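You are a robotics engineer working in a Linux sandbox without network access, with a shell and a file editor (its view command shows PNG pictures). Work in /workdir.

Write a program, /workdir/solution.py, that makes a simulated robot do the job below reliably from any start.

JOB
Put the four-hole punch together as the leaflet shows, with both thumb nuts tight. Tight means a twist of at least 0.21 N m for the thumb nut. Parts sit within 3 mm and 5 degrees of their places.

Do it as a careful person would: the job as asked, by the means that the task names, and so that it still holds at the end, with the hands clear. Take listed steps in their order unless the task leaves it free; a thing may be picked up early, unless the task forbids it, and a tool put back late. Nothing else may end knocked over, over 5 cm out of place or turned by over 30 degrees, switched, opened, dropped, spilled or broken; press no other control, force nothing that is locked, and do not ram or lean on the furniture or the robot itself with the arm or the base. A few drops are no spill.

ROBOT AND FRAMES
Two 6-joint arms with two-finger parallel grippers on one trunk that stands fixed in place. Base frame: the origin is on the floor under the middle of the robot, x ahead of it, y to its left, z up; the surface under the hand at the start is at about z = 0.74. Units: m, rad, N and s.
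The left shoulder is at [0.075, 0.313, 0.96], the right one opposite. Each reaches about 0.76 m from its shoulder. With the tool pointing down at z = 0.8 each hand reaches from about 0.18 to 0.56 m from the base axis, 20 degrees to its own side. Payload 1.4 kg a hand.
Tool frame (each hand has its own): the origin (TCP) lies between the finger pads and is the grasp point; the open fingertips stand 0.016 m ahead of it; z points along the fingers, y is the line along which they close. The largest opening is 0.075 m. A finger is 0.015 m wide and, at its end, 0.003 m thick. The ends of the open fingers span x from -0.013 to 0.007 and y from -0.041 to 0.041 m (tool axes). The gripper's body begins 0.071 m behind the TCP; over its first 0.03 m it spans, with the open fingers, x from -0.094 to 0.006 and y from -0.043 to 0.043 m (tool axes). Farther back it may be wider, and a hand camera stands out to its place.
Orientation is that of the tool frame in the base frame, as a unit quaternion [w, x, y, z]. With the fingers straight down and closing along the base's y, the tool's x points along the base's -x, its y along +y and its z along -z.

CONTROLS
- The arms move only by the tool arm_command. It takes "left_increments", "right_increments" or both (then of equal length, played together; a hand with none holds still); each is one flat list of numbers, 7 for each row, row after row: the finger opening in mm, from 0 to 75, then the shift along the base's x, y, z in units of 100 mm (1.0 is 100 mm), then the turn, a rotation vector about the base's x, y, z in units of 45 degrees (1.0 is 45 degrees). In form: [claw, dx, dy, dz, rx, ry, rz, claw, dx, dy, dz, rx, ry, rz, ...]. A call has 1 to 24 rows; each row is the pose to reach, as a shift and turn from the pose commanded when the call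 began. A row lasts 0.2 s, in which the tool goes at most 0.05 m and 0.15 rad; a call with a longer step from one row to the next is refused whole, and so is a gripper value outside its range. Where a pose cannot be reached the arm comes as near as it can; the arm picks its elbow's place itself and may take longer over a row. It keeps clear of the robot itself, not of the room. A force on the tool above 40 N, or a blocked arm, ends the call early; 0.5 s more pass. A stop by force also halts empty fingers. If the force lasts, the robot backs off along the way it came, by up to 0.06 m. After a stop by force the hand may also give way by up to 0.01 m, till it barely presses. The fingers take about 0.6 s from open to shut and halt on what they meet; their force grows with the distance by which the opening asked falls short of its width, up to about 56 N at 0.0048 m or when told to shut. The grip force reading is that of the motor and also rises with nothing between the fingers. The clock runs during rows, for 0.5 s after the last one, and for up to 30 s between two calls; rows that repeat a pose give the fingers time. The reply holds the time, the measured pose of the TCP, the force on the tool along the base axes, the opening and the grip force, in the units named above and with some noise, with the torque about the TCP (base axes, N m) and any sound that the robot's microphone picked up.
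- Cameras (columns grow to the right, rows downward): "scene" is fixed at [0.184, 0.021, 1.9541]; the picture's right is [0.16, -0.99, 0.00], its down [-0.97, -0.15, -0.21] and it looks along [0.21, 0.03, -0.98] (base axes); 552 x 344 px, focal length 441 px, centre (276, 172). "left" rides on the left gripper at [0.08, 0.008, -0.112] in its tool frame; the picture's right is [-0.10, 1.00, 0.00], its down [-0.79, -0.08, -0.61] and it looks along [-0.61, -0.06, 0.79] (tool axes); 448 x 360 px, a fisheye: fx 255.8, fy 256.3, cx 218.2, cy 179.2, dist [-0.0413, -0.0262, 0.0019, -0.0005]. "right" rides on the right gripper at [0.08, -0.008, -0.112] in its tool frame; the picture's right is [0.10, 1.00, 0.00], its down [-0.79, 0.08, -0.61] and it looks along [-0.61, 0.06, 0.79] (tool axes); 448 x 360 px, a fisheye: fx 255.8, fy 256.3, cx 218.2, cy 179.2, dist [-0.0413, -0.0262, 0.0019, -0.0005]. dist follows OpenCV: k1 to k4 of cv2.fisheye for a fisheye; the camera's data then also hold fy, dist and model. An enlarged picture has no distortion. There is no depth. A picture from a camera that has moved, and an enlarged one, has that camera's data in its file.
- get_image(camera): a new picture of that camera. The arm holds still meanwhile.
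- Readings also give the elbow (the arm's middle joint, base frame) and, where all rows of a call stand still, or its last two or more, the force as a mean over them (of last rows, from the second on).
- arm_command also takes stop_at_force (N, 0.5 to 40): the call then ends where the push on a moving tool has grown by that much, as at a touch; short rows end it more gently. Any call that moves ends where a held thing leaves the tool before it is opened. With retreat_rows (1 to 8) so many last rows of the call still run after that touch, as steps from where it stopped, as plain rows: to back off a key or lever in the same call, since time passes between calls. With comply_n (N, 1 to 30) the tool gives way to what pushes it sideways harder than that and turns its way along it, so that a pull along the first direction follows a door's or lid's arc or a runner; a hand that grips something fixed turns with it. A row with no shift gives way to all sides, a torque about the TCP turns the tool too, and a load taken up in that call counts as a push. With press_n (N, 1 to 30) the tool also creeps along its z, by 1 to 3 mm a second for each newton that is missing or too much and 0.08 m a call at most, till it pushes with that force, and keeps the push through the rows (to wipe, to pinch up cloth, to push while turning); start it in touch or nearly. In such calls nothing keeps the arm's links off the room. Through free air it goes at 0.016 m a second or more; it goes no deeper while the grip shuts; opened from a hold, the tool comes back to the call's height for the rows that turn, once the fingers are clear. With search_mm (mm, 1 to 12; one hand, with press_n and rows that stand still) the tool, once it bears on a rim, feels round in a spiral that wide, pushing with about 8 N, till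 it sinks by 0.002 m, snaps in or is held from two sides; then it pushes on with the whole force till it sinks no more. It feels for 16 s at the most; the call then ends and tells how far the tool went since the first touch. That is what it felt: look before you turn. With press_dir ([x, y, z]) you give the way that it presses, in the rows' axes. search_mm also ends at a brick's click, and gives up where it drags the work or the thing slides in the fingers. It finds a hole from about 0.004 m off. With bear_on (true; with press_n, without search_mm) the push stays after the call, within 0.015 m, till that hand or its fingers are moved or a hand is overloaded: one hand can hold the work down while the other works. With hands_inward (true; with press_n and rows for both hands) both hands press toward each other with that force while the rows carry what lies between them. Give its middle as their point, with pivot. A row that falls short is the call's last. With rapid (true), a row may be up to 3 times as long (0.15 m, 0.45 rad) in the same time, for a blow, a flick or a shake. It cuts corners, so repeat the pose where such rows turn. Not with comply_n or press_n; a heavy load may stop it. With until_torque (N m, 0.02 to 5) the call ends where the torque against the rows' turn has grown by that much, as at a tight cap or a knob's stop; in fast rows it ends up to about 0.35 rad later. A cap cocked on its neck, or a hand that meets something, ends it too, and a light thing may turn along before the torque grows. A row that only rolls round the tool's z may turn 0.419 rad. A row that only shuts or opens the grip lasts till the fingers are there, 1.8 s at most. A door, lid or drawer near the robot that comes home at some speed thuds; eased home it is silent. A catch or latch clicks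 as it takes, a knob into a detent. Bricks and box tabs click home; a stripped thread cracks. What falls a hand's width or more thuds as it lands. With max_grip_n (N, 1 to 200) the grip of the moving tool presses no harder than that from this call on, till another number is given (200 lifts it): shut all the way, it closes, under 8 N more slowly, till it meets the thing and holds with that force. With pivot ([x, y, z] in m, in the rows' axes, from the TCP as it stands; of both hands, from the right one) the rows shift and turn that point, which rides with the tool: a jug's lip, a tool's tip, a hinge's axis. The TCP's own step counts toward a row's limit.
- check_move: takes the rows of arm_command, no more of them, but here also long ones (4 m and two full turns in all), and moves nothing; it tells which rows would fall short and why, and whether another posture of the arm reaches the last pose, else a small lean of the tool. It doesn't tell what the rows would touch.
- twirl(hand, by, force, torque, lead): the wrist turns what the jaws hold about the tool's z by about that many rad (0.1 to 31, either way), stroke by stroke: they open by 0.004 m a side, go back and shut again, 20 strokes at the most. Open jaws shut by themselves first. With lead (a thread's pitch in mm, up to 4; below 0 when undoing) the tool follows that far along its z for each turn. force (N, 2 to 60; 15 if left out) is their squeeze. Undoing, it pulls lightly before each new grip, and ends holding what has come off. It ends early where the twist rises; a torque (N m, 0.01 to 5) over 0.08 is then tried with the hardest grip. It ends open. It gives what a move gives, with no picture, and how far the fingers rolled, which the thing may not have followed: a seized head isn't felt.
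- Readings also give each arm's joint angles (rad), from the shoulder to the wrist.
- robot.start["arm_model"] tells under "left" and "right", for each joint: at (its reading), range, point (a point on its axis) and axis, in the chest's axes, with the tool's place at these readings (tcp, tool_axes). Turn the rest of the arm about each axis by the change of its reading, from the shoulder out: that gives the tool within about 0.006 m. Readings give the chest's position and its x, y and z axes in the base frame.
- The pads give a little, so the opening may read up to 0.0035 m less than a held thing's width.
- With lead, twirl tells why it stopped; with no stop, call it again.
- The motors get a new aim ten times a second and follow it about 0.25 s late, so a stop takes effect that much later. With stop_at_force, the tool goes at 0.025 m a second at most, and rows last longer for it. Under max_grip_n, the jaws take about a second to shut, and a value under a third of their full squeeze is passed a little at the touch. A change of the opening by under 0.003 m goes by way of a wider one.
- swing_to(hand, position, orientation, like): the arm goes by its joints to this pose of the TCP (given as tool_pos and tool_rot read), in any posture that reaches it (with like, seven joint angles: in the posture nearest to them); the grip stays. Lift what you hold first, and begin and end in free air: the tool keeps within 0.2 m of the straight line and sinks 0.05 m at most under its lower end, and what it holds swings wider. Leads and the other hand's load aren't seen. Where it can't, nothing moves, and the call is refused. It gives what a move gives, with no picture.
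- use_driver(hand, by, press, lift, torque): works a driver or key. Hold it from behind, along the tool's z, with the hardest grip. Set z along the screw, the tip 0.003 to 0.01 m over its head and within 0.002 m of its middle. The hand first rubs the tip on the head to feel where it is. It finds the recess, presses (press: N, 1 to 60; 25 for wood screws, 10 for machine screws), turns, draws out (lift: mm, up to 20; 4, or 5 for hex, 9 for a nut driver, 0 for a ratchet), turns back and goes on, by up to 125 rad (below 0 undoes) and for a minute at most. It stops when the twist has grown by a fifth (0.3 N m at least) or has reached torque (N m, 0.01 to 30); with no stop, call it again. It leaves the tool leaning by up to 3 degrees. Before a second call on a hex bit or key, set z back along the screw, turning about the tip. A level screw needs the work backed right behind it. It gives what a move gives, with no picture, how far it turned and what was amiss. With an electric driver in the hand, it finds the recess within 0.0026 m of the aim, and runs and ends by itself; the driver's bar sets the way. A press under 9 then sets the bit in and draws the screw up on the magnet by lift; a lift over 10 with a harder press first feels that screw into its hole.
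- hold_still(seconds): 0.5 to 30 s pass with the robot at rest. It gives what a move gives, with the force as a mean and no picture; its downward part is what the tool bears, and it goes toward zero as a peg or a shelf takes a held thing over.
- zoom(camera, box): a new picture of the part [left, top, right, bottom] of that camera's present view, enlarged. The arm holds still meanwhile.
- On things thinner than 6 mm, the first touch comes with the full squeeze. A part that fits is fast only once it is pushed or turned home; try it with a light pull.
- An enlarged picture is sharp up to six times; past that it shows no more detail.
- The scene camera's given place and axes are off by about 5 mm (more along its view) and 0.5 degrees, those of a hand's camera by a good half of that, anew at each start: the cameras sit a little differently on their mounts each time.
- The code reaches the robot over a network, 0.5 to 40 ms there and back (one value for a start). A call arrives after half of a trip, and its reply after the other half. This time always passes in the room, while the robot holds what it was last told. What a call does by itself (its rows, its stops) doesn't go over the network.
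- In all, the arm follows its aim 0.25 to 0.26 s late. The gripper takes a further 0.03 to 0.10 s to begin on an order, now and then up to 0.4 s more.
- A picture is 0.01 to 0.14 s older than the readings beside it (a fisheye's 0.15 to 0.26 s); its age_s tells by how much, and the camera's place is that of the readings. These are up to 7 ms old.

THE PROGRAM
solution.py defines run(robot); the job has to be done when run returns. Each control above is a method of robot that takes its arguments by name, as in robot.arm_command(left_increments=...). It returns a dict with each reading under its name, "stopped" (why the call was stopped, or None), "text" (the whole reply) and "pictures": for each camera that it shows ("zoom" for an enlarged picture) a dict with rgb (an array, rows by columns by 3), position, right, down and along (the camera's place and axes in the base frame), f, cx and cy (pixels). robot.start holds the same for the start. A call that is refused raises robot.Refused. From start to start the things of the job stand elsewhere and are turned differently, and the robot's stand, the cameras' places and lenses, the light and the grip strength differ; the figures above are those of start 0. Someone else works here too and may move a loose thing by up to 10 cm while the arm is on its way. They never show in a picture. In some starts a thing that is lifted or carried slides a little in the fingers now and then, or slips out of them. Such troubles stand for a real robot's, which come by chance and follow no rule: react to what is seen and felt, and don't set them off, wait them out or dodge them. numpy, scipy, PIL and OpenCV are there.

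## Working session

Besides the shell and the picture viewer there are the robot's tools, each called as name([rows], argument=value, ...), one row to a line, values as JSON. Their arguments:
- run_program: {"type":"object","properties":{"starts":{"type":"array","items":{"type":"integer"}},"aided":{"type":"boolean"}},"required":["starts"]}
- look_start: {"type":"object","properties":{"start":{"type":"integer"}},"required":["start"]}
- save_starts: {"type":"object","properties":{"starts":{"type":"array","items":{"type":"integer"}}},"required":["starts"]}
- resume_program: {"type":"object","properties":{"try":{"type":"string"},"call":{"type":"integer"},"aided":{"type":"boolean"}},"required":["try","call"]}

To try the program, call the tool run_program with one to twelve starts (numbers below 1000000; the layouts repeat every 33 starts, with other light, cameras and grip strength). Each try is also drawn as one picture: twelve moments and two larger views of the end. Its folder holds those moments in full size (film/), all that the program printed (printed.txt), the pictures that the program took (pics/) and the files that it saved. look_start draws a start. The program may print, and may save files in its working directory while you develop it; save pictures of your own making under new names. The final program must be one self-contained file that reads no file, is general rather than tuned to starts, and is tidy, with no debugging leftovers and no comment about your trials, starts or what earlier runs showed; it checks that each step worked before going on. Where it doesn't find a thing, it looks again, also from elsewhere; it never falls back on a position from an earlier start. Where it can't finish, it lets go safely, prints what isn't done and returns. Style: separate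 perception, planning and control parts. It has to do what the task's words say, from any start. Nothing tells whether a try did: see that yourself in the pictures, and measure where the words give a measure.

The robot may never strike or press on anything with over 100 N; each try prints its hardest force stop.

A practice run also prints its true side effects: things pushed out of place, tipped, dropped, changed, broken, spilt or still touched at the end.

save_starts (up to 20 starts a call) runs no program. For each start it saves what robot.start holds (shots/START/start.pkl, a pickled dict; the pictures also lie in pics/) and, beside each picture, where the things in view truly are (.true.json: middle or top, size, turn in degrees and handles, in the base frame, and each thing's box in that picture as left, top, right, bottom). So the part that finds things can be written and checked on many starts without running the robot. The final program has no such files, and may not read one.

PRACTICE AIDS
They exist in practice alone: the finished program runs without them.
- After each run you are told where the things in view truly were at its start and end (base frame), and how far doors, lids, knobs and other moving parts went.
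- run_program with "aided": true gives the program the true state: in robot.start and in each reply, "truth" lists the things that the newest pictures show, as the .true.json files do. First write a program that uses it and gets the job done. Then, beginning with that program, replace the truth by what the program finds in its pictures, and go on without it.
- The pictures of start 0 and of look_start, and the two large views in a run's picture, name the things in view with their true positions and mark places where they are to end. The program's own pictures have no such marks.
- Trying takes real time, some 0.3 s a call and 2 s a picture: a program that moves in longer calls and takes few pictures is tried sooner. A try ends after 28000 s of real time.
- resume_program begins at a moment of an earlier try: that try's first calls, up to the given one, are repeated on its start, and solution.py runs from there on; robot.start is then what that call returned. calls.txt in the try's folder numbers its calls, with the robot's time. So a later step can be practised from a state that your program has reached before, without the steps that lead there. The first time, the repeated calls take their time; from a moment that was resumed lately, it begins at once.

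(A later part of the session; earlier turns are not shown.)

run_program(starts=[7,3,5,11,0,1,2,9,12,16,18,8], aided=true)

```text
start 7: the program ran to its end; ended at 1496 s after 1217 calls; force stops 1, the hardest at 42 N; side effects: none; picture: runs/030_start7/film.png
truly, at the start (base frame, m): punch base middle [0.486, 0.045, 0.773], turned -83.0 degrees; punch die middle [0.595, 0.223, 0.748], turned -70.0 degrees; return spring middle [0.511, 0.542, 0.753], turned 135.0 degrees; punch pin middle [0.762, -0.244, 0.764], turned 107.0 degrees; punch die middle [0.616, 0.051, 0.748], turned -55.0 degrees; return spring middle [0.369, 0.151, 0.753], turned 57.0 degrees; punch pin middle [0.717, -0.323, 0.764], turned -98.0 degrees; punch die middle [0.651, 0.466, 0.748], turned 56.0 degrees; return spring middle [0.388, 0.381, 0.759], turned -149.0 degrees; punch pin middle [0.66, -0.336, 0.764], turned -76.0 degrees; punch die middle [0.401, 0.552, 0.748], turned 179.0 degrees; return spring middle [0.503, 0.347, 0.753], turned -125.0 degrees; punch pin middle [0.399, -0.399, 0.77], turned 74.0 degrees; spacer collar middle [0.306, 0.378, 0.746], turned 159.0 degrees; spacer collar middle [0.305, 0.115, 0.746], turned -9.0 degrees; paper bed middle [0.485, 0.287, 0.749], turned 1.0 degrees
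truly, at the end (base frame, m): punch base middle [0.414, 0.053, 0.773], turned -109.0 degrees; punch die middle [0.439, 0.086, 0.759], turned -133.0 degrees; return spring middle [0.511, 0.542, 0.753], turned 135.0 degrees; punch pin middle [0.762, -0.244, 0.764], turned 107.0 degrees; punch die middle [0.412, 0.01, 0.759], turned -94.0 degrees; return spring middle [0.369, 0.151, 0.753], turned 57.0 degrees; punch pin middle [0.717, -0.323, 0.764], turned -98.0 degrees; punch die middle [0.387, -0.065, 0.759], turned -19.0 degrees; return spring middle [0.388, 0.381, 0.759], turned -149.0 degrees; punch pin middle [0.66, -0.336, 0.764], turned -76.0 degrees; punch die middle [0.465, 0.161, 0.759], turned 87.0 degrees; return spring middle [0.503, 0.347, 0.753], turned -125.0 degrees; punch pin middle [0.399, -0.399, 0.77], turned 74.0 degrees; spacer collar middle [0.478, 0.198, 0.774], turned 159.0 degrees; spacer collar middle [0.374, -0.101, 0.774], turned -71.0 degrees; paper bed middle [0.419, 0.051, 0.768], turned -109.0 degrees
solution.py:2783: RuntimeWarning: invalid value encountered in arccos
  log('PICK', step.kind.name, arm.side, thing.middle * 1e3, 'tilt %.0f' % np.degrees(thing.tilt), 'cost %.1f' % move.cost, 'pitch %.0f' % np.degrees(np.arccos(-move.tool[2, 2])), 'rake' if isinstance(move, Stroke) else 'final' if move.station.final else 'relay')  #DBG
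Not finished: no thumb nut is within reach. Still to be fitted: thumb nut, spring, pin, handle bar.

start 3: the program ran to its end; ended at 868 s after 552 calls; force stops 0; side effects: none; picture: runs/030_start3/film.png
truly, at the start (base frame, m): punch base middle [0.418, 0.022, 0.773], turned -91.0 degrees; punch die middle [0.268, 0.283, 0.748], turned -147.0 degrees; return spring middle [0.269, 0.465, 0.753], turned -128.0 degrees; punch pin middle [0.502, -0.118, 0.764], turned -119.0 degrees; punch die middle [0.317, 0.083, 0.748], turned 50.0 degrees; return spring middle [0.274, 0.039, 0.753], turned 124.0 degrees; punch pin middle [0.427, -0.451, 0.764], turned -55.0 degrees; punch die middle [0.665, 0.244, 0.748], turned -163.0 degrees; return spring middle [0.348, 0.342, 0.759], turned 177.0 degrees; punch pin middle [0.363, -0.408, 0.77], turned 139.0 degrees; punch die middle [0.488, 0.29, 0.748], turned -36.0 degrees; return spring middle [0.611, 0.238, 0.753], turned -164.0 degrees; punch pin middle [0.53, -0.081, 0.764], turned -113.0 degrees; spacer collar middle [0.522, 0.126, 0.746], turned -121.0 degrees; spacer collar middle [0.346, 0.253, 0.746], turned 35.0 degrees; paper bed middle [0.553, 0.508, 0.749], turned -170.0 degrees
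truly, at the end (base frame, m): punch base middle [0.416, 0.021, 0.773], turned -92.0 degrees; punch die middle [0.433, 0.141, 0.759], turned -180.0 degrees; return spring middle [0.269, 0.465, 0.753], turned -128.0 degrees; punch pin middle [0.502, -0.118, 0.764], turned -119.0 degrees; punch die middle [0.43, 0.061, 0.759], turned 126.0 degrees; return spring middle [0.274, 0.039, 0.753], turned 124.0 degrees; punch pin middle [0.427, -0.451, 0.764], turned -55.0 degrees; punch die middle [0.425, -0.099, 0.759], turned 142.0 degrees; return spring middle [0.348, 0.342, 0.759], turned 177.0 degrees; punch pin middle [0.363, -0.408, 0.77], turned 139.0 degrees; return spring middle [0.611, 0.238, 0.753], turned -164.0 degrees; punch pin middle [0.53, -0.081, 0.764], turned -113.0 degrees; spacer collar middle [0.424, -0.137, 0.774], turned -154.0 degrees; spacer collar middle [0.434, 0.179, 0.774], turned 86.0 degrees; paper bed middle [0.422, 0.021, 0.767], turned -92.0 degrees; guide bar middle [0.429, 0.021, 0.788], turned 88.0 degrees
Not finished: the thumb nut has gone from its place. Still to be fitted: thumb nut, spring, pin, handle bar.

start 5: the program ran to its end; ended at 2203 s after 1494 calls; force stops 0; side effects: none; picture: runs/030_start5/film.png
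truly, at the start (base frame, m): punch base middle [0.443, 0.049, 0.773], turned -95.0 degrees; punch die middle [0.689, 0.256, 0.748], turned 99.0 degrees; return spring middle [0.524, 0.423, 0.759], turned 30.0 degrees; punch pin middle [0.338, -0.37, 0.764], turned 120.0 degrees; punch die middle [0.278, 0.406, 0.748], turned -179.0 degrees; return spring middle [0.458, 0.342, 0.753], turned 37.0 degrees; punch pin middle [0.629, -0.084, 0.764], turned 145.0 degrees; punch die middle [0.669, 0.086, 0.748], turned 55.0 degrees; return spring middle [0.641, 0.431, 0.753], turned 88.0 degrees; punch pin middle [0.422, -0.487, 0.764], turned -66.0 degrees; punch die middle [0.487, 0.575, 0.748], turned 166.0 degrees; return spring middle [0.325, 0.364, 0.753], turned 171.0 degrees; punch pin middle [0.656, -0.339, 0.764], turned -30.0 degrees; spacer collar middle [0.639, 0.367, 0.746], turned -82.0 degrees; spacer collar middle [0.365, 0.541, 0.746], turned -152.0 degrees; paper bed middle [0.48, 0.288, 0.749], turned 0.0 degrees
truly, at the end (base frame, m): punch base middle [0.443, 0.049, 0.773], turned -95.0 degrees; punch die middle [0.459, 0.088, 0.759], turned 67.0 degrees; return spring middle [0.449, -0.088, 0.803], turned 84.0 degrees; punch pin middle [0.445, -0.071, 0.792], turned 82.0 degrees; punch die middle [0.467, 0.168, 0.759], turned 62.0 degrees; return spring middle [0.46, 0.088, 0.806], turned -35.0 degrees; punch die middle [0.445, -0.071, 0.759], turned 23.0 degrees; punch die middle [0.453, 0.008, 0.759], turned 160.0 degrees; return spring middle [0.467, 0.168, 0.806], turned 41.0 degrees; punch pin middle [0.46, 0.087, 0.806], turned -69.0 degrees; spacer collar middle [0.471, 0.205, 0.774], turned 149.0 degrees; paper bed middle [0.449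, 0.048, 0.767], turned -95.0 degrees; guide bar middle [0.457, 0.048, 0.788], turned 85.0 degrees; press bar middle [0.456, 0.047, 0.836], turned 85.0 degrees; thumb nut middle [0.441, -0.109, 0.802], turned -4.0 degrees; thumb nut middle [0.471, 0.205, 0.802], turned 87.0 degrees
The punch is put together, and both thumb nuts are tight.

start 11: the program ran to its end; ended at 833 s after 833 calls; force stops 0; side effects: none; picture: runs/030_start11/film.png
truly, at the start (base frame, m): punch base middle [0.47, -0.155, 0.773], turned -88.0 degrees; punch die middle [0.674, 0.256, 0.748], turned -16.0 degrees; return spring middle [0.324, 0.286, 0.753], turned 72.0 degrees; punch pin middle [0.741, -0.444, 0.764], turned 69.0 degrees; punch die middle [0.373, -0.092, 0.748], turned -56.0 degrees; return spring middle [0.704, 0.154, 0.753], turned -49.0 degrees; punch pin middle [0.356, -0.187, 0.764], turned 139.0 degrees; punch die middle [0.314, 0.021, 0.748], turned -40.0 degrees; punch pin middle [0.669, -0.392, 0.764], turned 16.0 degrees; punch die middle [0.292, -0.051, 0.748], turned -176.0 degrees; return spring middle [0.406, 0.144, 0.753], turned 96.0 degrees; punch pin middle [0.484, -0.613, 0.764], turned -50.0 degrees; spacer collar middle [0.326, 0.151, 0.746], turned 114.0 degrees; spacer collar middle [0.581, 0.323, 0.746], turned 22.0 degrees; paper bed middle [0.48, 0.088, 0.749], turned 0.0 degrees; guide bar middle [0.441, -0.391, 0.748], turned 0.0 degrees
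truly, at the end (base frame, m): punch base middle [0.47, -0.155, 0.773], turned -88.0 degrees; punch die middle [0.48, -0.035, 0.759], turned 122.0 degrees; return spring middle [0.324, 0.286, 0.753], turned 72.0 degrees; punch pin middle [0.741, -0.444, 0.764], turned 69.0 degrees; punch die middle [0.484, -0.195, 0.759], turned -50.0 degrees; return spring middle [0.704, 0.154, 0.753], turned -49.0 degrees; punch pin middle [0.356, -0.187, 0.764], turned 139.0 degrees; punch die middle [0.482, -0.115, 0.759], turned -56.0 degrees; punch pin middle [0.669, -0.392, 0.764], turned 16.0 degrees; punch die middle [0.486, -0.274, 0.759], turned -142.0 degrees; return spring middle [0.406, 0.144, 0.753], turned 96.0 degrees; punch pin middle [0.484, -0.613, 0.764], turned -50.0 degrees; spacer collar middle [0.326, 0.151, 0.746], turned 114.0 degrees; spacer collar middle [0.581, 0.323, 0.746], turned 22.0 degrees; paper bed middle [0.407, -0.188, 0.76], turned -88.0 degrees; guide bar middle [0.441, -0.391, 0.748], turned 0.0 degrees
Not finished: no paper bed is within reach. Still to be fitted: paper bed, collar, guide bar, thumb nut, spring, pin, handle bar.

start 0: the program ran to its end; ended at 2688 s after 1895 calls; force stops 0; side effects: none; picture: runs/030_start0/film.png
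truly, at the start (base frame, m): punch base middle [0.465, 0.05, 0.773], turned -90.0 degrees; punch die middle [0.292, 0.477, 0.748], turned -42.0 degrees; return spring middle [0.594, 0.162, 0.753], turned 103.0 degrees; punch pin middle [0.56, -0.395, 0.75], turned -21.0 degrees; punch die middle [0.304, 0.423, 0.748], turned -148.0 degrees; return spring middle [0.526, 0.507, 0.753], turned -160.0 degrees; punch pin middle [0.491, -0.465, 0.764], turned 92.0 degrees; punch die middle [0.387, 0.388, 0.754], turned 25.0 degrees; return spring middle [0.477, 0.348, 0.753], turned 77.0 degrees; punch pin middle [0.482, -0.279, 0.755], turned 164.0 degrees; punch die middle [0.59, 0.12, 0.748], turned -156.0 degrees; return spring middle [0.643, 0.116, 0.753], turned -95.0 degrees; punch pin middle [0.662, -0.398, 0.764], turned -124.0 degrees; spacer collar middle [0.387, 0.497, 0.746], turned 69.0 degrees; spacer collar middle [0.69, 0.508, 0.746], turned -1.0 degrees; paper bed middle [0.457, 0.293, 0.749], turned 0.0 degrees
truly, at the end (base frame, m): punch base middle [0.465, 0.05, 0.773], turned -90.0 degrees; punch die middle [0.477, 0.169, 0.759], turned -166.0 degrees; return spring middle [0.406, -0.028, 0.747], turned -26.0 degrees; punch pin middle [0.478, 0.171, 0.806], turned -97.0 degrees; punch die middle [0.478, -0.071, 0.759], turned 5.0 degrees; return spring middle [0.479, 0.091, 0.806], turned 129.0 degrees; punch pin middle [0.476, -0.07, 0.806], turned 133.0 degrees; punch die middle [0.477, 0.09, 0.759], turned 67.0 degrees; punch pin middle [0.477, 0.01, 0.792], turned 106.0 degrees; punch die middle [0.477, 0.01, 0.759], turned -163.0 degrees; punch pin middle [0.662, -0.341, 0.746], turned -81.0 degrees; spacer collar middle [0.478,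 0.209, 0.774], turned 2.0 degrees; spacer collar middle [0.477, -0.108, 0.774], turned -152.0 degrees; paper bed middle [0.471, 0.049, 0.767], turned -90.0 degrees; guide bar middle [0.478, 0.051, 0.788], turned 90.0 degrees; press bar middle [0.481, -0.239, 0.751], turned 0.0 degrees
Not finished: the pin lies differently. Still to be fitted: pin, handle bar.

start 1: the program ran to its end; ended at 1029 s after 929 calls; force stops 0; side effects: none; picture: runs/030_start1/film.png
truly, at the start (base frame, m): punch base middle [0.354, -0.172, 0.773], turned 148.0 degrees; punch die middle [0.256, 0.3, 0.748], turned 76.0 degrees; return spring middle [0.182, 0.227, 0.753], turned 17.0 degrees; punch pin middle [0.243, -0.608, 0.764], turned 157.0 degrees; punch die middle [0.454, 0.368, 0.748], turned -40.0 degrees; return spring middle [0.356, 0.148, 0.753], turned -13.0 degrees; punch pin middle [0.641, -0.49, 0.764], turned -162.0 degrees; punch die middle [0.572, -0.005, 0.748], turned -18.0 degrees; return spring middle [0.642, 0.32, 0.753], turned 117.0 degrees; punch pin middle [0.517, -0.447, 0.764], turned -43.0 degrees; punch die middle [0.413, 0.347, 0.748], turned -123.0 degrees; return spring middle [0.536, 0.14, 0.753], turned -6.0 degrees; punch pin middle [0.565, -0.255, 0.764], turned 174.0 degrees; spacer collar middle [0.398, 0.138, 0.746], turned 1.0 degrees; spacer collar middle [0.414, 0.016, 0.746], turned 59.0 degrees; paper bed middle [0.365, 0.08, 0.749], turned 1.0 degrees
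truly, at the end (base frame, m): punch base middle [0.354, -0.172, 0.773], turned 148.0 degrees; punch die middle [0.245, -0.119, 0.759], turned 32.0 degrees; return spring middle [0.182, 0.227, 0.753], turned 17.0 degrees; punch pin middle [0.243, -0.608, 0.764], turned 157.0 degrees; punch die middle [0.45, -0.246, 0.759], turned 13.0 degrees; return spring middle [0.356, 0.148, 0.753], turned -13.0 degrees; punch pin middle [0.641, -0.49, 0.764], turned -162.0 degrees; return spring middle [0.642, 0.32, 0.753], turned 117.0 degrees; punch pin middle [0.517, -0.447, 0.764], turned -43.0 degrees; punch die middle [0.314, -0.162, 0.759], turned -156.0 degrees; return spring middle [0.536, 0.14, 0.753], turned -6.0 degrees; punch pin middle [0.565, -0.255, 0.764], turned 174.0 degrees; spacer collar middle [0.482, -0.267, 0.774], turned 149.0 degrees; spacer collar middle [0.214, -0.1, 0.774], turned 135.0 degrees; paper bed middle [0.351, -0.177, 0.767], turned 148.0 degrees; guide bar middle [0.348, -0.184, 0.788], turned -32.0 degrees
Not finished: no guide bar is within reach. Still to be fitted: guide bar, thumb nut, spring, pin, handle bar.

start 2: the program ran to its end; ended at 1545 s after 1608 calls; force stops 0; side effects: none; picture: runs/030_start2/film.png
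truly, at the start (base frame, m): punch base middle [0.448, -0.031, 0.773], turned -89.0 degrees; punch die middle [0.297, 0.164, 0.748], turned 160.0 degrees; return spring middle [0.4, 0.413, 0.753], turned -120.0 degrees; punch pin middle [0.676, -0.468, 0.764], turned 160.0 degrees; punch die middle [0.327, 0.107, 0.748], turned 92.0 degrees; return spring middle [0.368, 0.299, 0.759], turned -149.0 degrees; punch pin middle [0.238, -0.393, 0.764], turned -7.0 degrees; punch die middle [0.251, -0.031, 0.748], turned -80.0 degrees; return spring middle [0.691, 0.322, 0.753], turned 2.0 degrees; punch pin middle [0.538, -0.197, 0.764], turned -102.0 degrees; punch die middle [0.401, 0.342, 0.749], turned -178.0 degrees; return spring middle [0.306, 0.058, 0.753], turned -130.0 degrees; punch pin middle [0.646, -0.368, 0.764], turned -82.0 degrees; spacer collar middle [0.356, 0.421, 0.746], turned -91.0 degrees; spacer collar middle [0.59, 0.238, 0.746], turned 69.0 degrees; paper bed middle [0.575, 0.009, 0.749], turned -84.0 degrees
truly, at the end (base frame, m): punch base middle [0.448, -0.031, 0.773], turned -89.0 degrees; punch die middle [0.459, 0.089, 0.759], turned 96.0 degrees; return spring middle [0.399, 0.413, 0.753], turned -121.0 degrees; punch pin middle [0.676, -0.468, 0.764], turned 160.0 degrees; punch die middle [0.46, 0.01, 0.759], turned 3.0 degrees; return spring middle [0.368, 0.299, 0.759], turned -149.0 degrees; punch pin middle [0.238, -0.393, 0.764], turned -7.0 degrees; punch die middle [0.462, -0.151, 0.759], turned -53.0 degrees; return spring middle [0.691, 0.322, 0.753], turned 2.0 degrees; punch pin middle [0.538, -0.197, 0.764], turned -102.0 degrees; punch die middle [0.462, -0.071, 0.759], turned 107.0 degrees; return spring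 middle [0.306, 0.058, 0.753], turned -130.0 degrees; punch pin middle [0.646, -0.368, 0.764], turned -82.0 degrees; spacer collar middle [0.459, 0.128, 0.774], turned -169.0 degrees; spacer collar middle [0.463, -0.188, 0.774], turned 7.0 degrees; paper bed middle [0.454, -0.03, 0.767], turned -89.0 degrees
Not finished: no guide bar is within reach. Still to be fitted: guide bar, thumb nut, spring, pin, handle bar.

start 9: the program ran to its end; ended at 1898 s after 1593 calls; force stops 0; side effects: none; picture: runs/030_start9/film.png
truly, at the start (base frame, m): punch base middle [0.465, -0.05, 0.773], turned -90.0 degrees; punch die middle [0.574, -0.068, 0.748], turned -13.0 degrees; return spring middle [0.546, -0.003, 0.753], turned -138.0 degrees; punch pin middle [0.683, -0.395, 0.764], turned -168.0 degrees; punch die middle [0.42, 0.416, 0.748], turned -51.0 degrees; return spring middle [0.553, 0.045, 0.753], turned -133.0 degrees; punch pin middle [0.392, -0.153, 0.764], turned 79.0 degrees; punch die middle [0.613, 0.122, 0.748], turned 113.0 degrees; return spring middle [0.523, 0.386, 0.753], turned 119.0 degrees; punch pin middle [0.412, -0.565, 0.764], turned -118.0 degrees; punch die middle [0.69, 0.221, 0.748], turned -143.0 degrees; return spring middle [0.339, 0.332, 0.753], turned 173.0 degrees; punch pin middle [0.446, -0.386, 0.77], turned 173.0 degrees; spacer collar middle [0.466, 0.429, 0.746], turned 75.0 degrees; spacer collar middle [0.293, 0.328, 0.746], turned -51.0 degrees; paper bed middle [0.457, 0.213, 0.749], turned -3.0 degrees
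truly, at the end (base frame, m): punch base middle [0.465, -0.05, 0.773], turned -90.0 degrees; punch die middle [0.478, -0.17, 0.759], turned -41.0 degrees; return spring middle [0.478, -0.171, 0.806], turned -144.0 degrees; punch pin middle [0.683, -0.395, 0.764], turned -168.0 degrees; punch die middle [0.478, 0.071, 0.759], turned -129.0 degrees; return spring middle [0.449, -0.071, 0.781], turned -150.0 degrees; punch pin middle [0.392, -0.153, 0.764], turned 79.0 degrees; return spring middle [0.479, -0.01, 0.806], turned 65.0 degrees; punch pin middle [0.412, -0.565, 0.764], turned -118.0 degrees; return spring middle [0.478, 0.071, 0.806], turned 47.0 degrees; punch pin middle [0.446, -0.386, 0.77], turned 173.0 degrees; spacer collar middle [0.478, -0.208, 0.774], turned -4.0 degrees; spacer collar middle [0.478, 0.108, 0.774], turned -167.0 degrees; paper bed middle [0.472, -0.05, 0.767], turned -90.0 degrees; guide bar middle [0.478, -0.05, 0.788], turned 90.0 degrees; press bar middle [0.5, -0.342, 0.751], turned 2.0 degrees
Not finished: no spring is within reach. Still to be fitted: spring, pin, handle bar.

start 12: the program ran to its end; ended at 1922 s after 1306 calls; force stops 12, the hardest at 40 N; side effects: none; picture: runs/030_start12/film.png
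truly, at the start (base frame, m): punch base middle [0.456, -0.001, 0.773], turned -92.0 degrees; punch die middle [0.376, 0.533, 0.748], turned -15.0 degrees; return spring middle [0.369, 0.466, 0.753], turned -47.0 degrees; punch pin middle [0.565, -0.478, 0.764], turned 82.0 degrees; punch die middle [0.435, 0.34, 0.755], turned 21.0 degrees; return spring middle [0.435, 0.391, 0.759], turned -144.0 degrees; punch pin middle [0.311, -0.502, 0.764], turned -170.0 degrees; punch die middle [0.572, 0.466, 0.748], turned -102.0 degrees; return spring middle [0.646, 0.317, 0.753], turned 81.0 degrees; punch pin middle [0.606, -0.08, 0.764], turned 92.0 degrees; punch die middle [0.605, 0.139, 0.748], turned 3.0 degrees; return spring middle [0.514, 0.3, 0.753], turned 18.0 degrees; punch pin middle [0.604, -0.028, 0.764], turned -87.0 degrees; spacer collar middle [0.631, 0.078, 0.746], turned 41.0 degrees; spacer collar middle [0.293, 0.419, 0.746], turned 64.0 degrees; paper bed middle [0.529, 0.241, 0.749], turned 1.0 degrees
truly, at the end (base frame, m): punch base middle [0.456, -0.001, 0.773], turned -92.0 degrees; punch die middle [0.471, 0.038, 0.759], turned 60.0 degrees; return spring middle [0.473, 0.119, 0.806], turned 177.0 degrees; punch pin middle [0.474, 0.119, 0.806], turned 152.0 degrees; punch die middle [0.473, 0.119, 0.759], turned -36.0 degrees; return spring middle [0.465, -0.12, 0.806], turned 152.0 degrees; punch pin middle [0.465, -0.121, 0.806], turned -34.0 degrees; punch die middle [0.468, -0.042, 0.759], turned -158.0 degrees; return spring middle [0.469, -0.043, 0.806], turned 35.0 degrees; punch pin middle [0.606, -0.08, 0.764], turned 92.0 degrees; punch die middle [0.465, -0.122, 0.759], turned -42.0 degrees; return spring middle [0.47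, 0.038, 0.806], turned 164.0 degrees; punch pin middle [0.604, -0.028, 0.764], turned -87.0 degrees; spacer collar middle [0.464, -0.16, 0.774], turned 32.0 degrees; spacer collar middle [0.475, 0.156, 0.774], turned 80.0 degrees; paper bed middle [0.462, -0.002, 0.767], turned -92.0 degrees
Not finished: the right arm was stopped: stopped in row 5 (right hand): the force on the tool passed its limit at 40 N (the readings are from after the stop); the commanded pose is now the measured one. Still to be fitted: pin, handle bar.
While standing clear: the right arm was stopped: stopped in row 4 (right hand): the force on the tool passed its limit at 40 N (the readings are from after the stop); the commanded pose is now the measured one.
While standing clear: the right arm was stopped: stopped in row 5 (right hand): the force on the tool passed its limit at 40 N (the readings are from after the stop); the commanded pose is now the measured one.

start 16: the program ran to its end; ended at 1723 s after 1258 calls; force stops 0; side effects: none; picture: runs/030_start16/film.png
truly, at the start (base frame, m): punch base middle [0.378, -0.216, 0.773], turned 170.0 degrees; punch die middle [0.337, 0.167, 0.75], turned -173.0 degrees; return spring middle [0.201, -0.094, 0.753], turned 8.0 degrees; punch pin middle [0.249, -0.439, 0.764], turned 5.0 degrees; punch die middle [0.604, 0.083, 0.748], turned 129.0 degrees; return spring middle [0.27, -0.076, 0.753], turned -13.0 degrees; punch pin middle [0.46, -0.351, 0.764], turned 156.0 degrees; punch die middle [0.337, 0.212, 0.748], turned -122.0 degrees; return spring middle [0.563, 0.027, 0.753], turned 177.0 degrees; punch pin middle [0.638, -0.629, 0.764], turned -89.0 degrees; punch die middle [0.367, -0.088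, 0.748], turned -111.0 degrees; return spring middle [0.537, -0.11, 0.753], turned -71.0 degrees; punch pin middle [0.294, -0.657, 0.77], turned -174.0 degrees; spacer collar middle [0.439, 0.223, 0.746], turned -47.0 degrees; spacer collar middle [0.185, 0.1, 0.746], turned 155.0 degrees; paper bed middle [0.348, -0.012, 0.749], turned 1.0 degrees
truly, at the end (base frame, m): punch base middle [0.378, -0.216, 0.773], turned 170.0 degrees; punch die middle [0.414, -0.236, 0.759], turned -93.0 degrees; return spring middle [0.201, -0.094, 0.753], turned 8.0 degrees; punch pin middle [0.249, -0.439, 0.764], turned 5.0 degrees; punch die middle [0.494, -0.25, 0.759], turned 107.0 degrees; return spring middle [0.27, -0.076, 0.753], turned -13.0 degrees; punch pin middle [0.46, -0.351, 0.764], turned 156.0 degrees; punch die middle [0.336, -0.222, 0.759], turned 139.0 degrees; return spring middle [0.563, 0.027, 0.753], turned 177.0 degrees; punch pin middle [0.638, -0.629, 0.764], turned -89.0 degrees; punch die middle [0.257, -0.207, 0.759], turned -156.0 degrees; return spring middle [0.537, -0.11, 0.753], turned -71.0 degrees; punch pin middle [0.294, -0.657, 0.77], turned -174.0 degrees; spacer collar middle [0.22, -0.2, 0.774], turned -79.0 degrees; spacer collar middle [0.185, 0.1, 0.746], turned 155.0 degrees; paper bed middle [0.377, -0.223, 0.767], turned 170.0 degrees
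Not finished: no collar is within reach. Still to be fitted: collar, guide bar, thumb nut, spring, pin, handle bar.

start 18: the program ran to its end; ended at 1305 s after 1265 calls; force stops 0; side effects: none; picture: runs/030_start18/film.png
truly, at the start (base frame, m): punch base middle [0.465, -0.08, 0.773], turned -90.0 degrees; punch die middle [0.658, -0.041, 0.748], turned 78.0 degrees; return spring middle [0.548, 0.135, 0.753], turned -59.0 degrees; punch pin middle [0.629, -0.433, 0.764], turned -97.0 degrees; punch die middle [0.52, 0.445, 0.748], turned -39.0 degrees; return spring middle [0.476, 0.25, 0.747], turned 169.0 degrees; punch pin middle [0.65, -0.106, 0.764], turned -23.0 degrees; punch die middle [0.441, 0.45, 0.748], turned 2.0 degrees; return spring middle [0.629, 0.106, 0.753], turned -111.0 degrees; punch pin middle [0.566, -0.21, 0.764], turned -49.0 degrees; punch die middle [0.455, 0.359, 0.754], turned 10.0 degrees; return spring middle [0.416, 0.398, 0.753], turned -126.0 degrees; punch pin middle [0.64, -0.189, 0.764], turned -140.0 degrees; spacer collar middle [0.617, 0.328, 0.75], turned -119.0 degrees; spacer collar middle [0.625, 0.055, 0.746], turned 41.0 degrees; paper bed middle [0.453, 0.195, 0.749], turned 0.0 degrees
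truly, at the end (base frame, m): punch base middle [0.465, -0.08, 0.773], turned -90.0 degrees; punch die middle [0.477, -0.121, 0.759], turned 72.0 degrees; return spring middle [0.548, 0.135, 0.753], turned -59.0 degrees; punch pin middle [0.629, -0.433, 0.764], turned -97.0 degrees; punch die middle [0.477, -0.04, 0.759], turned -105.0 degrees; return spring middle [0.476, 0.25, 0.747], turned 169.0 degrees; punch pin middle [0.65, -0.106, 0.764], turned -23.0 degrees; punch die middle [0.477, 0.04, 0.759], turned -76.0 degrees; return spring middle [0.629, 0.106, 0.753], turned -111.0 degrees; punch pin middle [0.566, -0.21, 0.764], turned -49.0 degrees; punch die middle [0.478, -0.201, 0.759], turned -142.0 degrees; return spring middle [0.416, 0.398, 0.753], turned -126.0 degrees; punch pin middle [0.64, -0.189, 0.764], turned -140.0 degrees; spacer collar middle [0.477, -0.238, 0.774], turned 131.0 degrees; spacer collar middle [0.478, 0.078, 0.774], turned 36.0 degrees; paper bed middle [0.47, -0.081, 0.767], turned -90.0 degrees
Not finished: no guide bar is within reach. Still to be fitted: guide bar, thumb nut, spring, pin, handle bar.

start 8: the program ran to its end; ended at 1459 s after 1382 calls; force stops 0; side effects: none; picture: runs/030_start8/film.png
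truly, at the start (base frame, m): punch base middle [0.537, -0.041, 0.773], turned 101.0 degrees; punch die middle [0.401, 0.008, 0.748], turned -18.0 degrees; return spring middle [0.367, -0.041, 0.753], turned 36.0 degrees; punch pin middle [0.69, -0.366, 0.764], turned 124.0 degrees; punch die middle [0.364, 0.11, 0.748], turned -180.0 degrees; return spring middle [0.768, 0.29, 0.753], turned 84.0 degrees; punch pin middle [0.478, -0.516, 0.764], turned -108.0 degrees; punch die middle [0.329, -0.001, 0.748], turned -21.0 degrees; return spring middle [0.403, 0.38, 0.753], turned -179.0 degrees; punch pin middle [0.638, -0.161, 0.764], turned -115.0 degrees; punch die middle [0.324, 0.266, 0.748], turned -8.0 degrees; return spring middle [0.661, 0.296, 0.753], turned -8.0 degrees; punch pin middle [0.734, -0.299, 0.764], turned 15.0 degrees; spacer collar middle [0.427, 0.245, 0.746], turned 2.0 degrees; spacer collar middle [0.491, 0.436, 0.746], turned -162.0 degrees; paper bed middle [0.48, 0.188, 0.749], turned 0.0 degrees
truly, at the end (base frame, m): punch base middle [0.537, -0.041, 0.773], turned 101.0 degrees; punch die middle [0.532, -0.083, 0.759], turned -25.0 degrees; return spring middle [0.367, -0.041, 0.753], turned 36.0 degrees; punch pin middle [0.69, -0.366, 0.764], turned 124.0 degrees; punch die middle [0.517, -0.005, 0.759], turned -103.0 degrees; return spring middle [0.768, 0.29, 0.753], turned 84.0 degrees; punch pin middle [0.478, -0.516, 0.764], turned -108.0 degrees; punch die middle [0.547, -0.162, 0.759], turned 139.0 degrees; return spring middle [0.403, 0.38, 0.753], turned -179.0 degrees; punch pin middle [0.638, -0.161, 0.764], turned -115.0 degrees; punch die middle [0.502, 0.074, 0.759], turned -122.0 degrees; return spring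 middle [0.661, 0.296, 0.753], turned -8.0 degrees; punch pin middle [0.734, -0.299, 0.764], turned 15.0 degrees; spacer collar middle [0.495, 0.112, 0.774], turned 116.0 degrees; spacer collar middle [0.554, -0.198, 0.774], turned 84.0 degrees; paper bed middle [0.532, -0.043, 0.767], turned 101.0 degrees
Not finished: no guide bar is within reach. Still to be fitted: guide bar, thumb nut, spring, pin, handle bar.
```

```bash
cd /workdir/runs; for s in 7 3 11 1; do echo "=== $s"; grep -E "PICK|SETBACK|SEATED|FAILED|DESYNC|reply|CHECKPOINT|END" 030_start$s/log.txt | cut -c1-170 | grep -v "SEATED die" | awk '{k=$4$5$6$7$8; if (k!=p) print; p=k}' | head -50; done
```

```text
=== 7
    6    1    4   reply arm_command ["left joints allow a turn about the tool's z of: [0.873, -3.491]"]
   38    3   57   reply arm_command ["right joints allow a turn about the tool's z of: [3.491, -0.873]"]
   67   45  108 CHECKPOINT survey call 108
   67   45  108 PICK die left [402.4 549.9 747.8] tilt 0 cost 0.9 pitch 0 final
  101   45  109   reply arm_command ["left joints allow a turn about the tool's z of: [0.873, -3.142]"]
  116   46  118 SETBACK the die has slipped from the fingers
  117   46  119   reply arm_command ["left joints allow a turn about the tool's z of: [0.873, -3.142]", 'stopped in row 1 (left hand): the held thing left the tool; the c
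  117   46  119 SETBACK the left arm was stopped: stopped in row 1 (left hand): the held thing left the tool; the commanded pose is now the measured one
  119   46  120   reply arm_command ["left joints allow a turn about the tool's z of: [0.873, -3.142]"]
  122   46  122 PICK die left [486.  160.2 764.5] tilt 0 cost 0.9 pitch nan final
  124   46  123   reply arm_command ["left joints allow a turn about the tool's z of: [0.698, -3.491]"]
  163   48  146 PICK die left [595.2 218.7 748.3] tilt 0 cost 1.6 pitch 0 final
  169   48  147   reply arm_command ["left joints allow a turn about the tool's z of: [0.175, -0.524]"]
  235   49  182 PICK die left [616.   43.7 748.7] tilt 0 cost 4.2 pitch 30 final
  239   49  183   reply arm_command ["left joints allow a turn about the tool's z of: [2.094, -2.094]"]
  279   50  206 PICK die left [654.5 462.4 747.3] tilt 0 cost 4.6 pitch 30 final
  283   50  207   reply arm_command ["left joints allow a turn about the tool's z of: [1.92, -2.094]"]
  285   50  210 SETBACK the die has gone from its place
  286   50  211   reply arm_command ["left joints allow a turn about the tool's z of: [1.92, -2.094]"]
  318   53  262 PICK die left [652.4 460.4 747.8] tilt 0 cost 4.6 pitch 30 final
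  325   53  263   reply arm_command ["left joints allow a turn about the tool's z of: [1.92, -2.094]"]
  356   55  283 PICK paper bed left [485.3 282.6 749.2] tilt 0 cost 1.3 pitch 8 final
  360   55  284   reply arm_command ["left joints allow a turn about the tool's z of: [2.094, -2.094]"]
  412   57  312 SEATED paper bed 0
  412   57  312 PICK collar left [305.8 374.  746.4] tilt 0 cost 1.9 pitch 0 final
  416   57  313   reply arm_command ["left joints allow a turn about the tool's z of: [2.094, -2.094]"]
  455   58  335 SEATED collar -158
  460   58  336   reply arm_command ["left joints allow a turn about the tool's z of: [1.92, -2.269]"]
  460   58  336 PICK collar right [304.1 111.  746.8] tilt 0 cost 3.2 pitch 15 final
  466   58  337   reply arm_command ["right joints allow a turn about the tool's z of: [2.094, -2.094]"]
  506   59  360 SEATED collar 158
  506   59  360 SETBACK no guide bar is within reach
  511   59  361   reply arm_command ["right joints allow a turn about the tool's z of: [2.094, -2.094]"]
  515   59  362   reply arm_command ["left joints allow a turn about the tool's z of: [0.698, -3.665]"]
  551   65  411 PICK guide bar right [ 488.5 -176.   748. ] tilt 0 cost 7.0 pitch 37 final
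  556   65  412   reply arm_command ["right joints allow a turn about the tool's z of: [1.745, -2.443]"]
  604   67  439 SEATED guide bar 0
  604   67  439 PICK thumb nut right [ 438.9 -449.8  746.5] tilt 0 cost 10.1 pitch 15 final
  609   67  440   reply arm_command ["right joints allow a turn about the tool's z of: [2.094, -2.094]"]
  770   68  512 SETBACK the thumb nut has come off its stud
  771   68  513   reply arm_command ["right joints allow a turn about the tool's z of: [0.175, -0.175]"]
  804   73  564 PICK thumb nut right [ 422.6 -311.9  749.5] tilt 26 cost 6.4 pitch 19 relay
  812   73  565   reply arm_command ["right joints allow a turn about the tool's z of: [3.491, -0.698]"]
  839   74  581 PICK thumb nut left [288.  -34.  746.5] tilt 0 cost 0.9 pitch 0 final
  844   74  582   reply arm_command ["left joints allow a turn about the tool's z of: [3.142, -1.047]"]
 1016   75  663 SEATED thumb nut -158
 1020   75  664   reply arm_command ["left joints allow a turn about the tool's z of: [1.92, -2.269]"]
 1020   75  664 PICK thumb nut right [ 517.7 -116.4  800.3] tilt 0 cost 10.3 pitch 15 final
 1025   75  665   reply arm_command ["right joints allow a turn about the tool's z of: [2.094, -2.094]"]
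 1026   76  668 SETBACK the thumb nut lies differently
=== 3
    6    1    4   reply arm_command ["left joints allow a turn about the tool's z of: [0.873, -3.491]"]
   39    3   57   reply arm_command ["right joints allow a turn about the tool's z of: [3.491, -0.873]"]
   69   28  108 CHECKPOINT survey call 108
   69   28  108 PICK die left [265.2 283.8 748.7] tilt 0 cost 0.7 pitch 0 final
   99   28  109   reply arm_command ["left joints allow a turn about the tool's z of: [1.396, -2.967]"]
  140   30  132 PICK die left [316.4  83.3 748.6] tilt 0 cost 0.9 pitch 0 final
  142   30  133   reply arm_command ["left joints allow a turn about the tool's z of: [2.094, -2.094]"]
  172   31  153 PICK die left [485.9 292.9 748.7] tilt 0 cost 1.3 pitch 0 final
  175   31  154   reply arm_command ["left joints allow a turn about the tool's z of: [3.316, -0.873]"]
  218   32  178 PICK die left [661.9 246.6 748.4] tilt 0 cost 4.6 pitch 30 final
  221   32  179   reply arm_command ["left joints allow a turn about the tool's z of: [2.094, -1.92]"]
  263   34  202 PICK paper bed left [549.4 511.7 749.2] tilt 0 cost 6.9 pitch 23 relay
  268   34  203   reply arm_command ["left joints allow a turn about the tool's z of: [1.745, -2.269]"]
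  295   34  219 PICK paper bed left [262.  270.  749.2] tilt 0 cost 1.1 pitch 0 final
  300   34  220   reply arm_command ["left joints allow a turn about the tool's z of: [3.665, -0.698]"]
  342   35  245 SEATED paper bed 0
  342   36  245 PICK collar left [344.2 253.7 746.6] tilt 0 cost 1.9 pitch 0 final
  346   36  246   reply arm_command ["left joints allow a turn about the tool's z of: [2.094, -2.269]"]
  373   37  265 SEATED collar -158
  373   37  265 PICK collar left [521.8 129.6 746.1] tilt 0 cost 5.0 pitch 23 final
  377   37  266   reply arm_command ["left joints allow a turn about the tool's z of: [1.92, -2.094]"]
  404   38  285 SEATED collar 158
  410   38  286   reply arm_command ["left joints allow a turn about the tool's z of: [2.094, -2.094]"]
  412   38  287 PICK guide bar right [ 420.4 -230.3  748. ] tilt 0 cost 1.5 pitch 8 final
  416   38  288   reply arm_command ["right joints allow a turn about the tool's z of: [1.745, -2.443]"]
  452   39  311 SEATED guide bar 0
  452   39  311 PICK thumb nut right [ 334.  -163.9  746.9] tilt 0 cost 0.8 pitch 0 final
  455   39  312   reply arm_command ["right joints allow a turn about the tool's z of: [2.269, -2.094]"]
  620   40  385 SETBACK the right arm was stopped: stopped in row 2 (right hand): the held thing left the tool; the commanded pose is now the measured one
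  621   40  386   reply arm_command ["right joints allow a turn about the tool's z of: [4.014, 0.0]"]
  624   41  388 PICK thumb nut right [ 434.  -136.5  807.8] tilt 0 cost 0.9 pitch 0 final
  630   41  389   reply arm_command ["right joints allow a turn about the tool's z of: [1.047, -2.967]"]
  677   43  412 SETBACK the thumb nut has come off its stud
  678   43  413   reply arm_command ["right joints allow a turn about the tool's z of: [4.014, 0.0]"]
  712   51  464 PICK thumb nut right [ 428.9 -137.1  801.5] tilt 4 cost 0.9 pitch 4 final
  722   51  465   reply arm_command ["right joints allow a turn about the tool's z of: [2.793, -1.396]"]
  724   53  468 SETBACK the thumb nut lies differently
  728   53  469   reply arm_command ["right joints allow a turn about the tool's z of: [2.793, -1.396]"]
  730   54  471 PICK thumb nut right [ 425.8 -139.7  805.4] tilt 22 cost 0.8 pitch 22 final
  734   54  472   reply arm_command ["right joints allow a turn about the tool's z of: [2.094, -2.094]"]
  735   57  475 SETBACK the thumb nut lies differently
  739   57  476   reply arm_command ["right joints allow a turn about the tool's z of: [2.094, -2.094]"]
  741   57  478 PICK thumb nut right [ 426.1 -135.3  799. ] tilt 1 cost 0.9 pitch 1 final
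  744   57  479   reply arm_command ["right joints allow a turn about the tool's z of: [1.396, -2.793]"]
  746   59  482 SETBACK the thumb nut lies differently
  748   59  483   reply arm_command ["right joints allow a turn about the tool's z of: [1.396, -2.793]"]
  750   60  485 PICK thumb nut right [ 425.1 -134.9  801.8] tilt 23 cost 1.4 pitch 23 final
  754   60  486   reply arm_command ["right joints allow a turn about the tool's z of: [1.92, -2.269]"]
  756   61  489 SETBACK the thumb nut lies differently
  758   61  490   reply arm_command ["right joints allow a turn about the tool's z of: [1.92, -2.269]"]
=== 11
    6    1    4   reply arm_command ["left joints allow a turn about the tool's z of: [0.873, -3.491]"]
   38    2   57   reply arm_command ["right joints allow a turn about the tool's z of: [3.491, -0.873]"]
   66   31  108 CHECKPOINT survey call 108
   66   32  108 PICK die right [291.5 -50.2 750.8] tilt 0 cost 0.8 pitch 0 final
  100   32  109   reply arm_command ["right joints allow a turn about the tool's z of: [2.094, -2.094]"]
  129   33  129 PICK die right [372.2 -92.1 751.1] tilt 0 cost 0.9 pitch 0 final
  132   33  130   reply arm_command ["right joints allow a turn about the tool's z of: [2.967, -1.222]"]
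  160   34  150 PICK die right [313.   21.4 749.3] tilt 0 cost 1.0 pitch 0 final
  163   34  151   reply arm_command ["right joints allow a turn about the tool's z of: [3.142, -0.873]"]
  200   35  174 PICK die left [674.5 254.7 747.8] tilt 0 cost 4.9 pitch 30 final
  205   35  175   reply arm_command ["left joints allow a turn about the tool's z of: [0.0, -0.349]"]
  227   38  189 SETBACK the die finds nothing beside its seat
  230   38  190   reply arm_command ["left joints allow a turn about the tool's z of: [2.094, -1.92]"]
  250   39  200   reply arm_command ["right joints allow a turn about the tool's z of: [3.491, -0.873]"]
  275   41  248 PICK die right [350.  -10.  748.5] tilt 0 cost 1.4 pitch 0 final
  281   41  249   reply arm_command ["right joints allow a turn about the tool's z of: [3.142, -1.047]"]
  314   43  270 PICK paper bed right [479.3  87.5 749.2] tilt 0 cost 12.0 pitch 23 final
  318   43  271   reply arm_command ["right joints allow a turn about the tool's z of: [1.222, 0.0]"]
  318   43  271 DESYNC [ 12.7 -10.5  -0.7   0.3   0.6   7.1] [ 0.8  1.3  0.   1.3 -0.3 -0.8] [ 0.8  1.2  0.1  1.2 -0.3 -0.8]
  320   43  274   reply arm_command ["right joints allow a turn about the tool's z of: [1.222, 0.0]"]
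  458   46  339 SETBACK the paper bed isn't seen on its seat
  460   46  340   reply arm_command ["right joints allow a turn about the tool's z of: [0.524, -3.665]"]
  491   54  391 SETBACK no paper bed is within reach
  502   54  392   reply arm_command ["right joints allow a turn about the tool's z of: [3.491, -0.873]"]
  526   63  440 SETBACK no paper bed is within reach
  539   63  441   reply arm_command ["right joints allow a turn about the tool's z of: [3.491, -0.873]"]
  564   71  489 SETBACK no paper bed is within reach
  575   71  490   reply arm_command ["right joints allow a turn about the tool's z of: [3.491, -0.873]"]
  600   80  538 SETBACK no paper bed is within reach
  612   80  539   reply arm_command ["right joints allow a turn about the tool's z of: [3.491, -0.873]"]
  637   88  587 SETBACK no paper bed is within reach
  648   88  588   reply arm_command ["right joints allow a turn about the tool's z of: [3.491, -0.873]"]
  674   98  636 SETBACK no paper bed is within reach
  686   98  637   reply arm_command ["right joints allow a turn about the tool's z of: [3.491, -0.873]"]
  711  106  685 SETBACK no paper bed is within reach
  723  106  686   reply arm_command ["right joints allow a turn about the tool's z of: [3.491, -0.873]"]
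  748  116  734 SETBACK no paper bed is within reach
  761  116  735   reply arm_command ["right joints allow a turn about the tool's z of: [3.491, -0.873]"]
  786  123  783 SETBACK no paper bed is within reach
  797  123  784   reply arm_command ["right joints allow a turn about the tool's z of: [3.491, -0.873]"]
  822  131  832 SETBACK no paper bed is within reach
  822  131  832 FAILED no paper bed is within reach
  833  131  833   reply arm_command ["right joints allow a turn about the tool's z of: [2.094, -2.094]"]
  833  131  833 END peak 326
  833  131  833 CHECKPOINT end call 833
=== 1
    6    1    4   reply arm_command ["left joints allow a turn about the tool's z of: [0.873, -3.491]"]
   38    2   57   reply arm_command ["right joints allow a turn about the tool's z of: [3.491, -0.873]"]
   67   40  108 CHECKPOINT survey call 108
   67   40  108 PICK die left [253.2 303.9 748.2] tilt 0 cost 1.0 pitch 0 final
  100   40  109   reply arm_command ["left joints allow a turn about the tool's z of: [3.142, -1.222]"]
  142   42  132 PICK die left [411.2 351.8 748.1] tilt 0 cost 2.1 pitch 7 final
  146   42  133   reply arm_command ["left joints allow a turn about the tool's z of: [3.316, -0.873]"]
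  196   43  158 PICK die right [571.2  -2.3 748.2] tilt 0 cost 4.0 pitch 30 final
  202   43  159   reply arm_command ["right joints allow a turn about the tool's z of: [2.094, -1.92]"]
  236   44  181 PICK die left [451.3 372.1 749. ] tilt 0 cost 10.0 pitch 45 final
  239   44  182   reply arm_command ["left joints allow a turn about the tool's z of: [2.094, -2.094]"]
  257   44  195 SETBACK the punch isn't seen
  260   44  196   reply arm_command ["left joints allow a turn about the tool's z of: [1.92, -2.094]"]
  281   45  207   reply arm_command ["right joints allow a turn about the tool's z of: [3.491, -0.873]"]
  306   47  255 PICK die right [346.  -16.  748.5] tilt 0 cost 0.8 pitch 0 final
  310   48  256   reply arm_command ["right joints allow a turn about the tool's z of: [1.047, -3.142]"]
  352   49  279 PICK paper bed right [363.9  80.6 749.2] tilt 0 cost 5.5 pitch 0 final
  357   49  280   reply arm_command ["right joints allow a turn about the tool's z of: [1.222, 0.0]"]
  455   52  327 SEATED paper bed 0
  455   52  327 PICK collar right [412.3  18.8 746.6] tilt 0 cost 2.2 pitch 7 final
  461   52  328   reply arm_command ["right joints allow a turn about the tool's z of: [0.873, -3.142]"]
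  491   53  348 SEATED collar 158
  491   53  348 PICK collar right [395.8 138.2 749.1] tilt 0 cost 3.5 pitch 7 final
  495   53  349   reply arm_command ["right joints allow a turn about the tool's z of: [0.175, 0.0]"]
  537   54  372 SEATED collar -158
  537   54  372 PICK guide bar right [ 359.4 -349.8  748. ] tilt 0 cost 0.6 pitch 0 final
  541   54  373   reply arm_command ["right joints allow a turn about the tool's z of: [2.269, -1.92]"]
  654   57  435 SETBACK the guide bar isn't seen on its seat
  656   57  436   reply arm_command ["right joints allow a turn about the tool's z of: [1.745, -2.443]"]
  686   65  487 SETBACK no guide bar is within reach
  697   65  488   reply arm_command ["right joints allow a turn about the tool's z of: [3.491, -0.873]"]
  722   75  536 SETBACK no guide bar is within reach
  735   75  537   reply arm_command ["right joints allow a turn about the tool's z of: [3.491, -0.873]"]
  760   84  585 SETBACK no guide bar is within reach
  772   84  586   reply arm_command ["right joints allow a turn about the tool's z of: [3.491, -0.873]"]
  798   92  634 SETBACK no guide bar is within reach
  809   92  635   reply arm_command ["right joints allow a turn about the tool's z of: [3.491, -0.873]"]
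  834  100  683 SETBACK no guide bar is within reach
  845  100  684   reply arm_command ["right joints allow a turn about the tool's z of: [3.491, -0.873]"]
  870  110  732 SETBACK no guide bar is within reach
  883  110  733   reply arm_command ["right joints allow a turn about the tool's z of: [3.491, -0.873]"]
  908  117  781 SETBACK no guide bar is within reach
  919  117  782   reply arm_command ["right joints allow a turn about the tool's z of: [3.491, -0.873]"]
  944  125  830 SETBACK no guide bar is within reach
  955  125  831   reply arm_command ["right joints allow a turn about the tool's z of: [3.491, -0.873]"]
  980  133  879 SETBACK no guide bar is within reach
  992  133  880   reply arm_command ["right joints allow a turn about the tool's z of: [3.491, -0.873]"]
 1017  141  928 SETBACK no guide bar is within reach
 1017  141  928 FAILED no guide bar is within reach
 1029  141  929   reply arm_command ["right joints allow a turn about the tool's z of: [2.094, -2.094]"]
```

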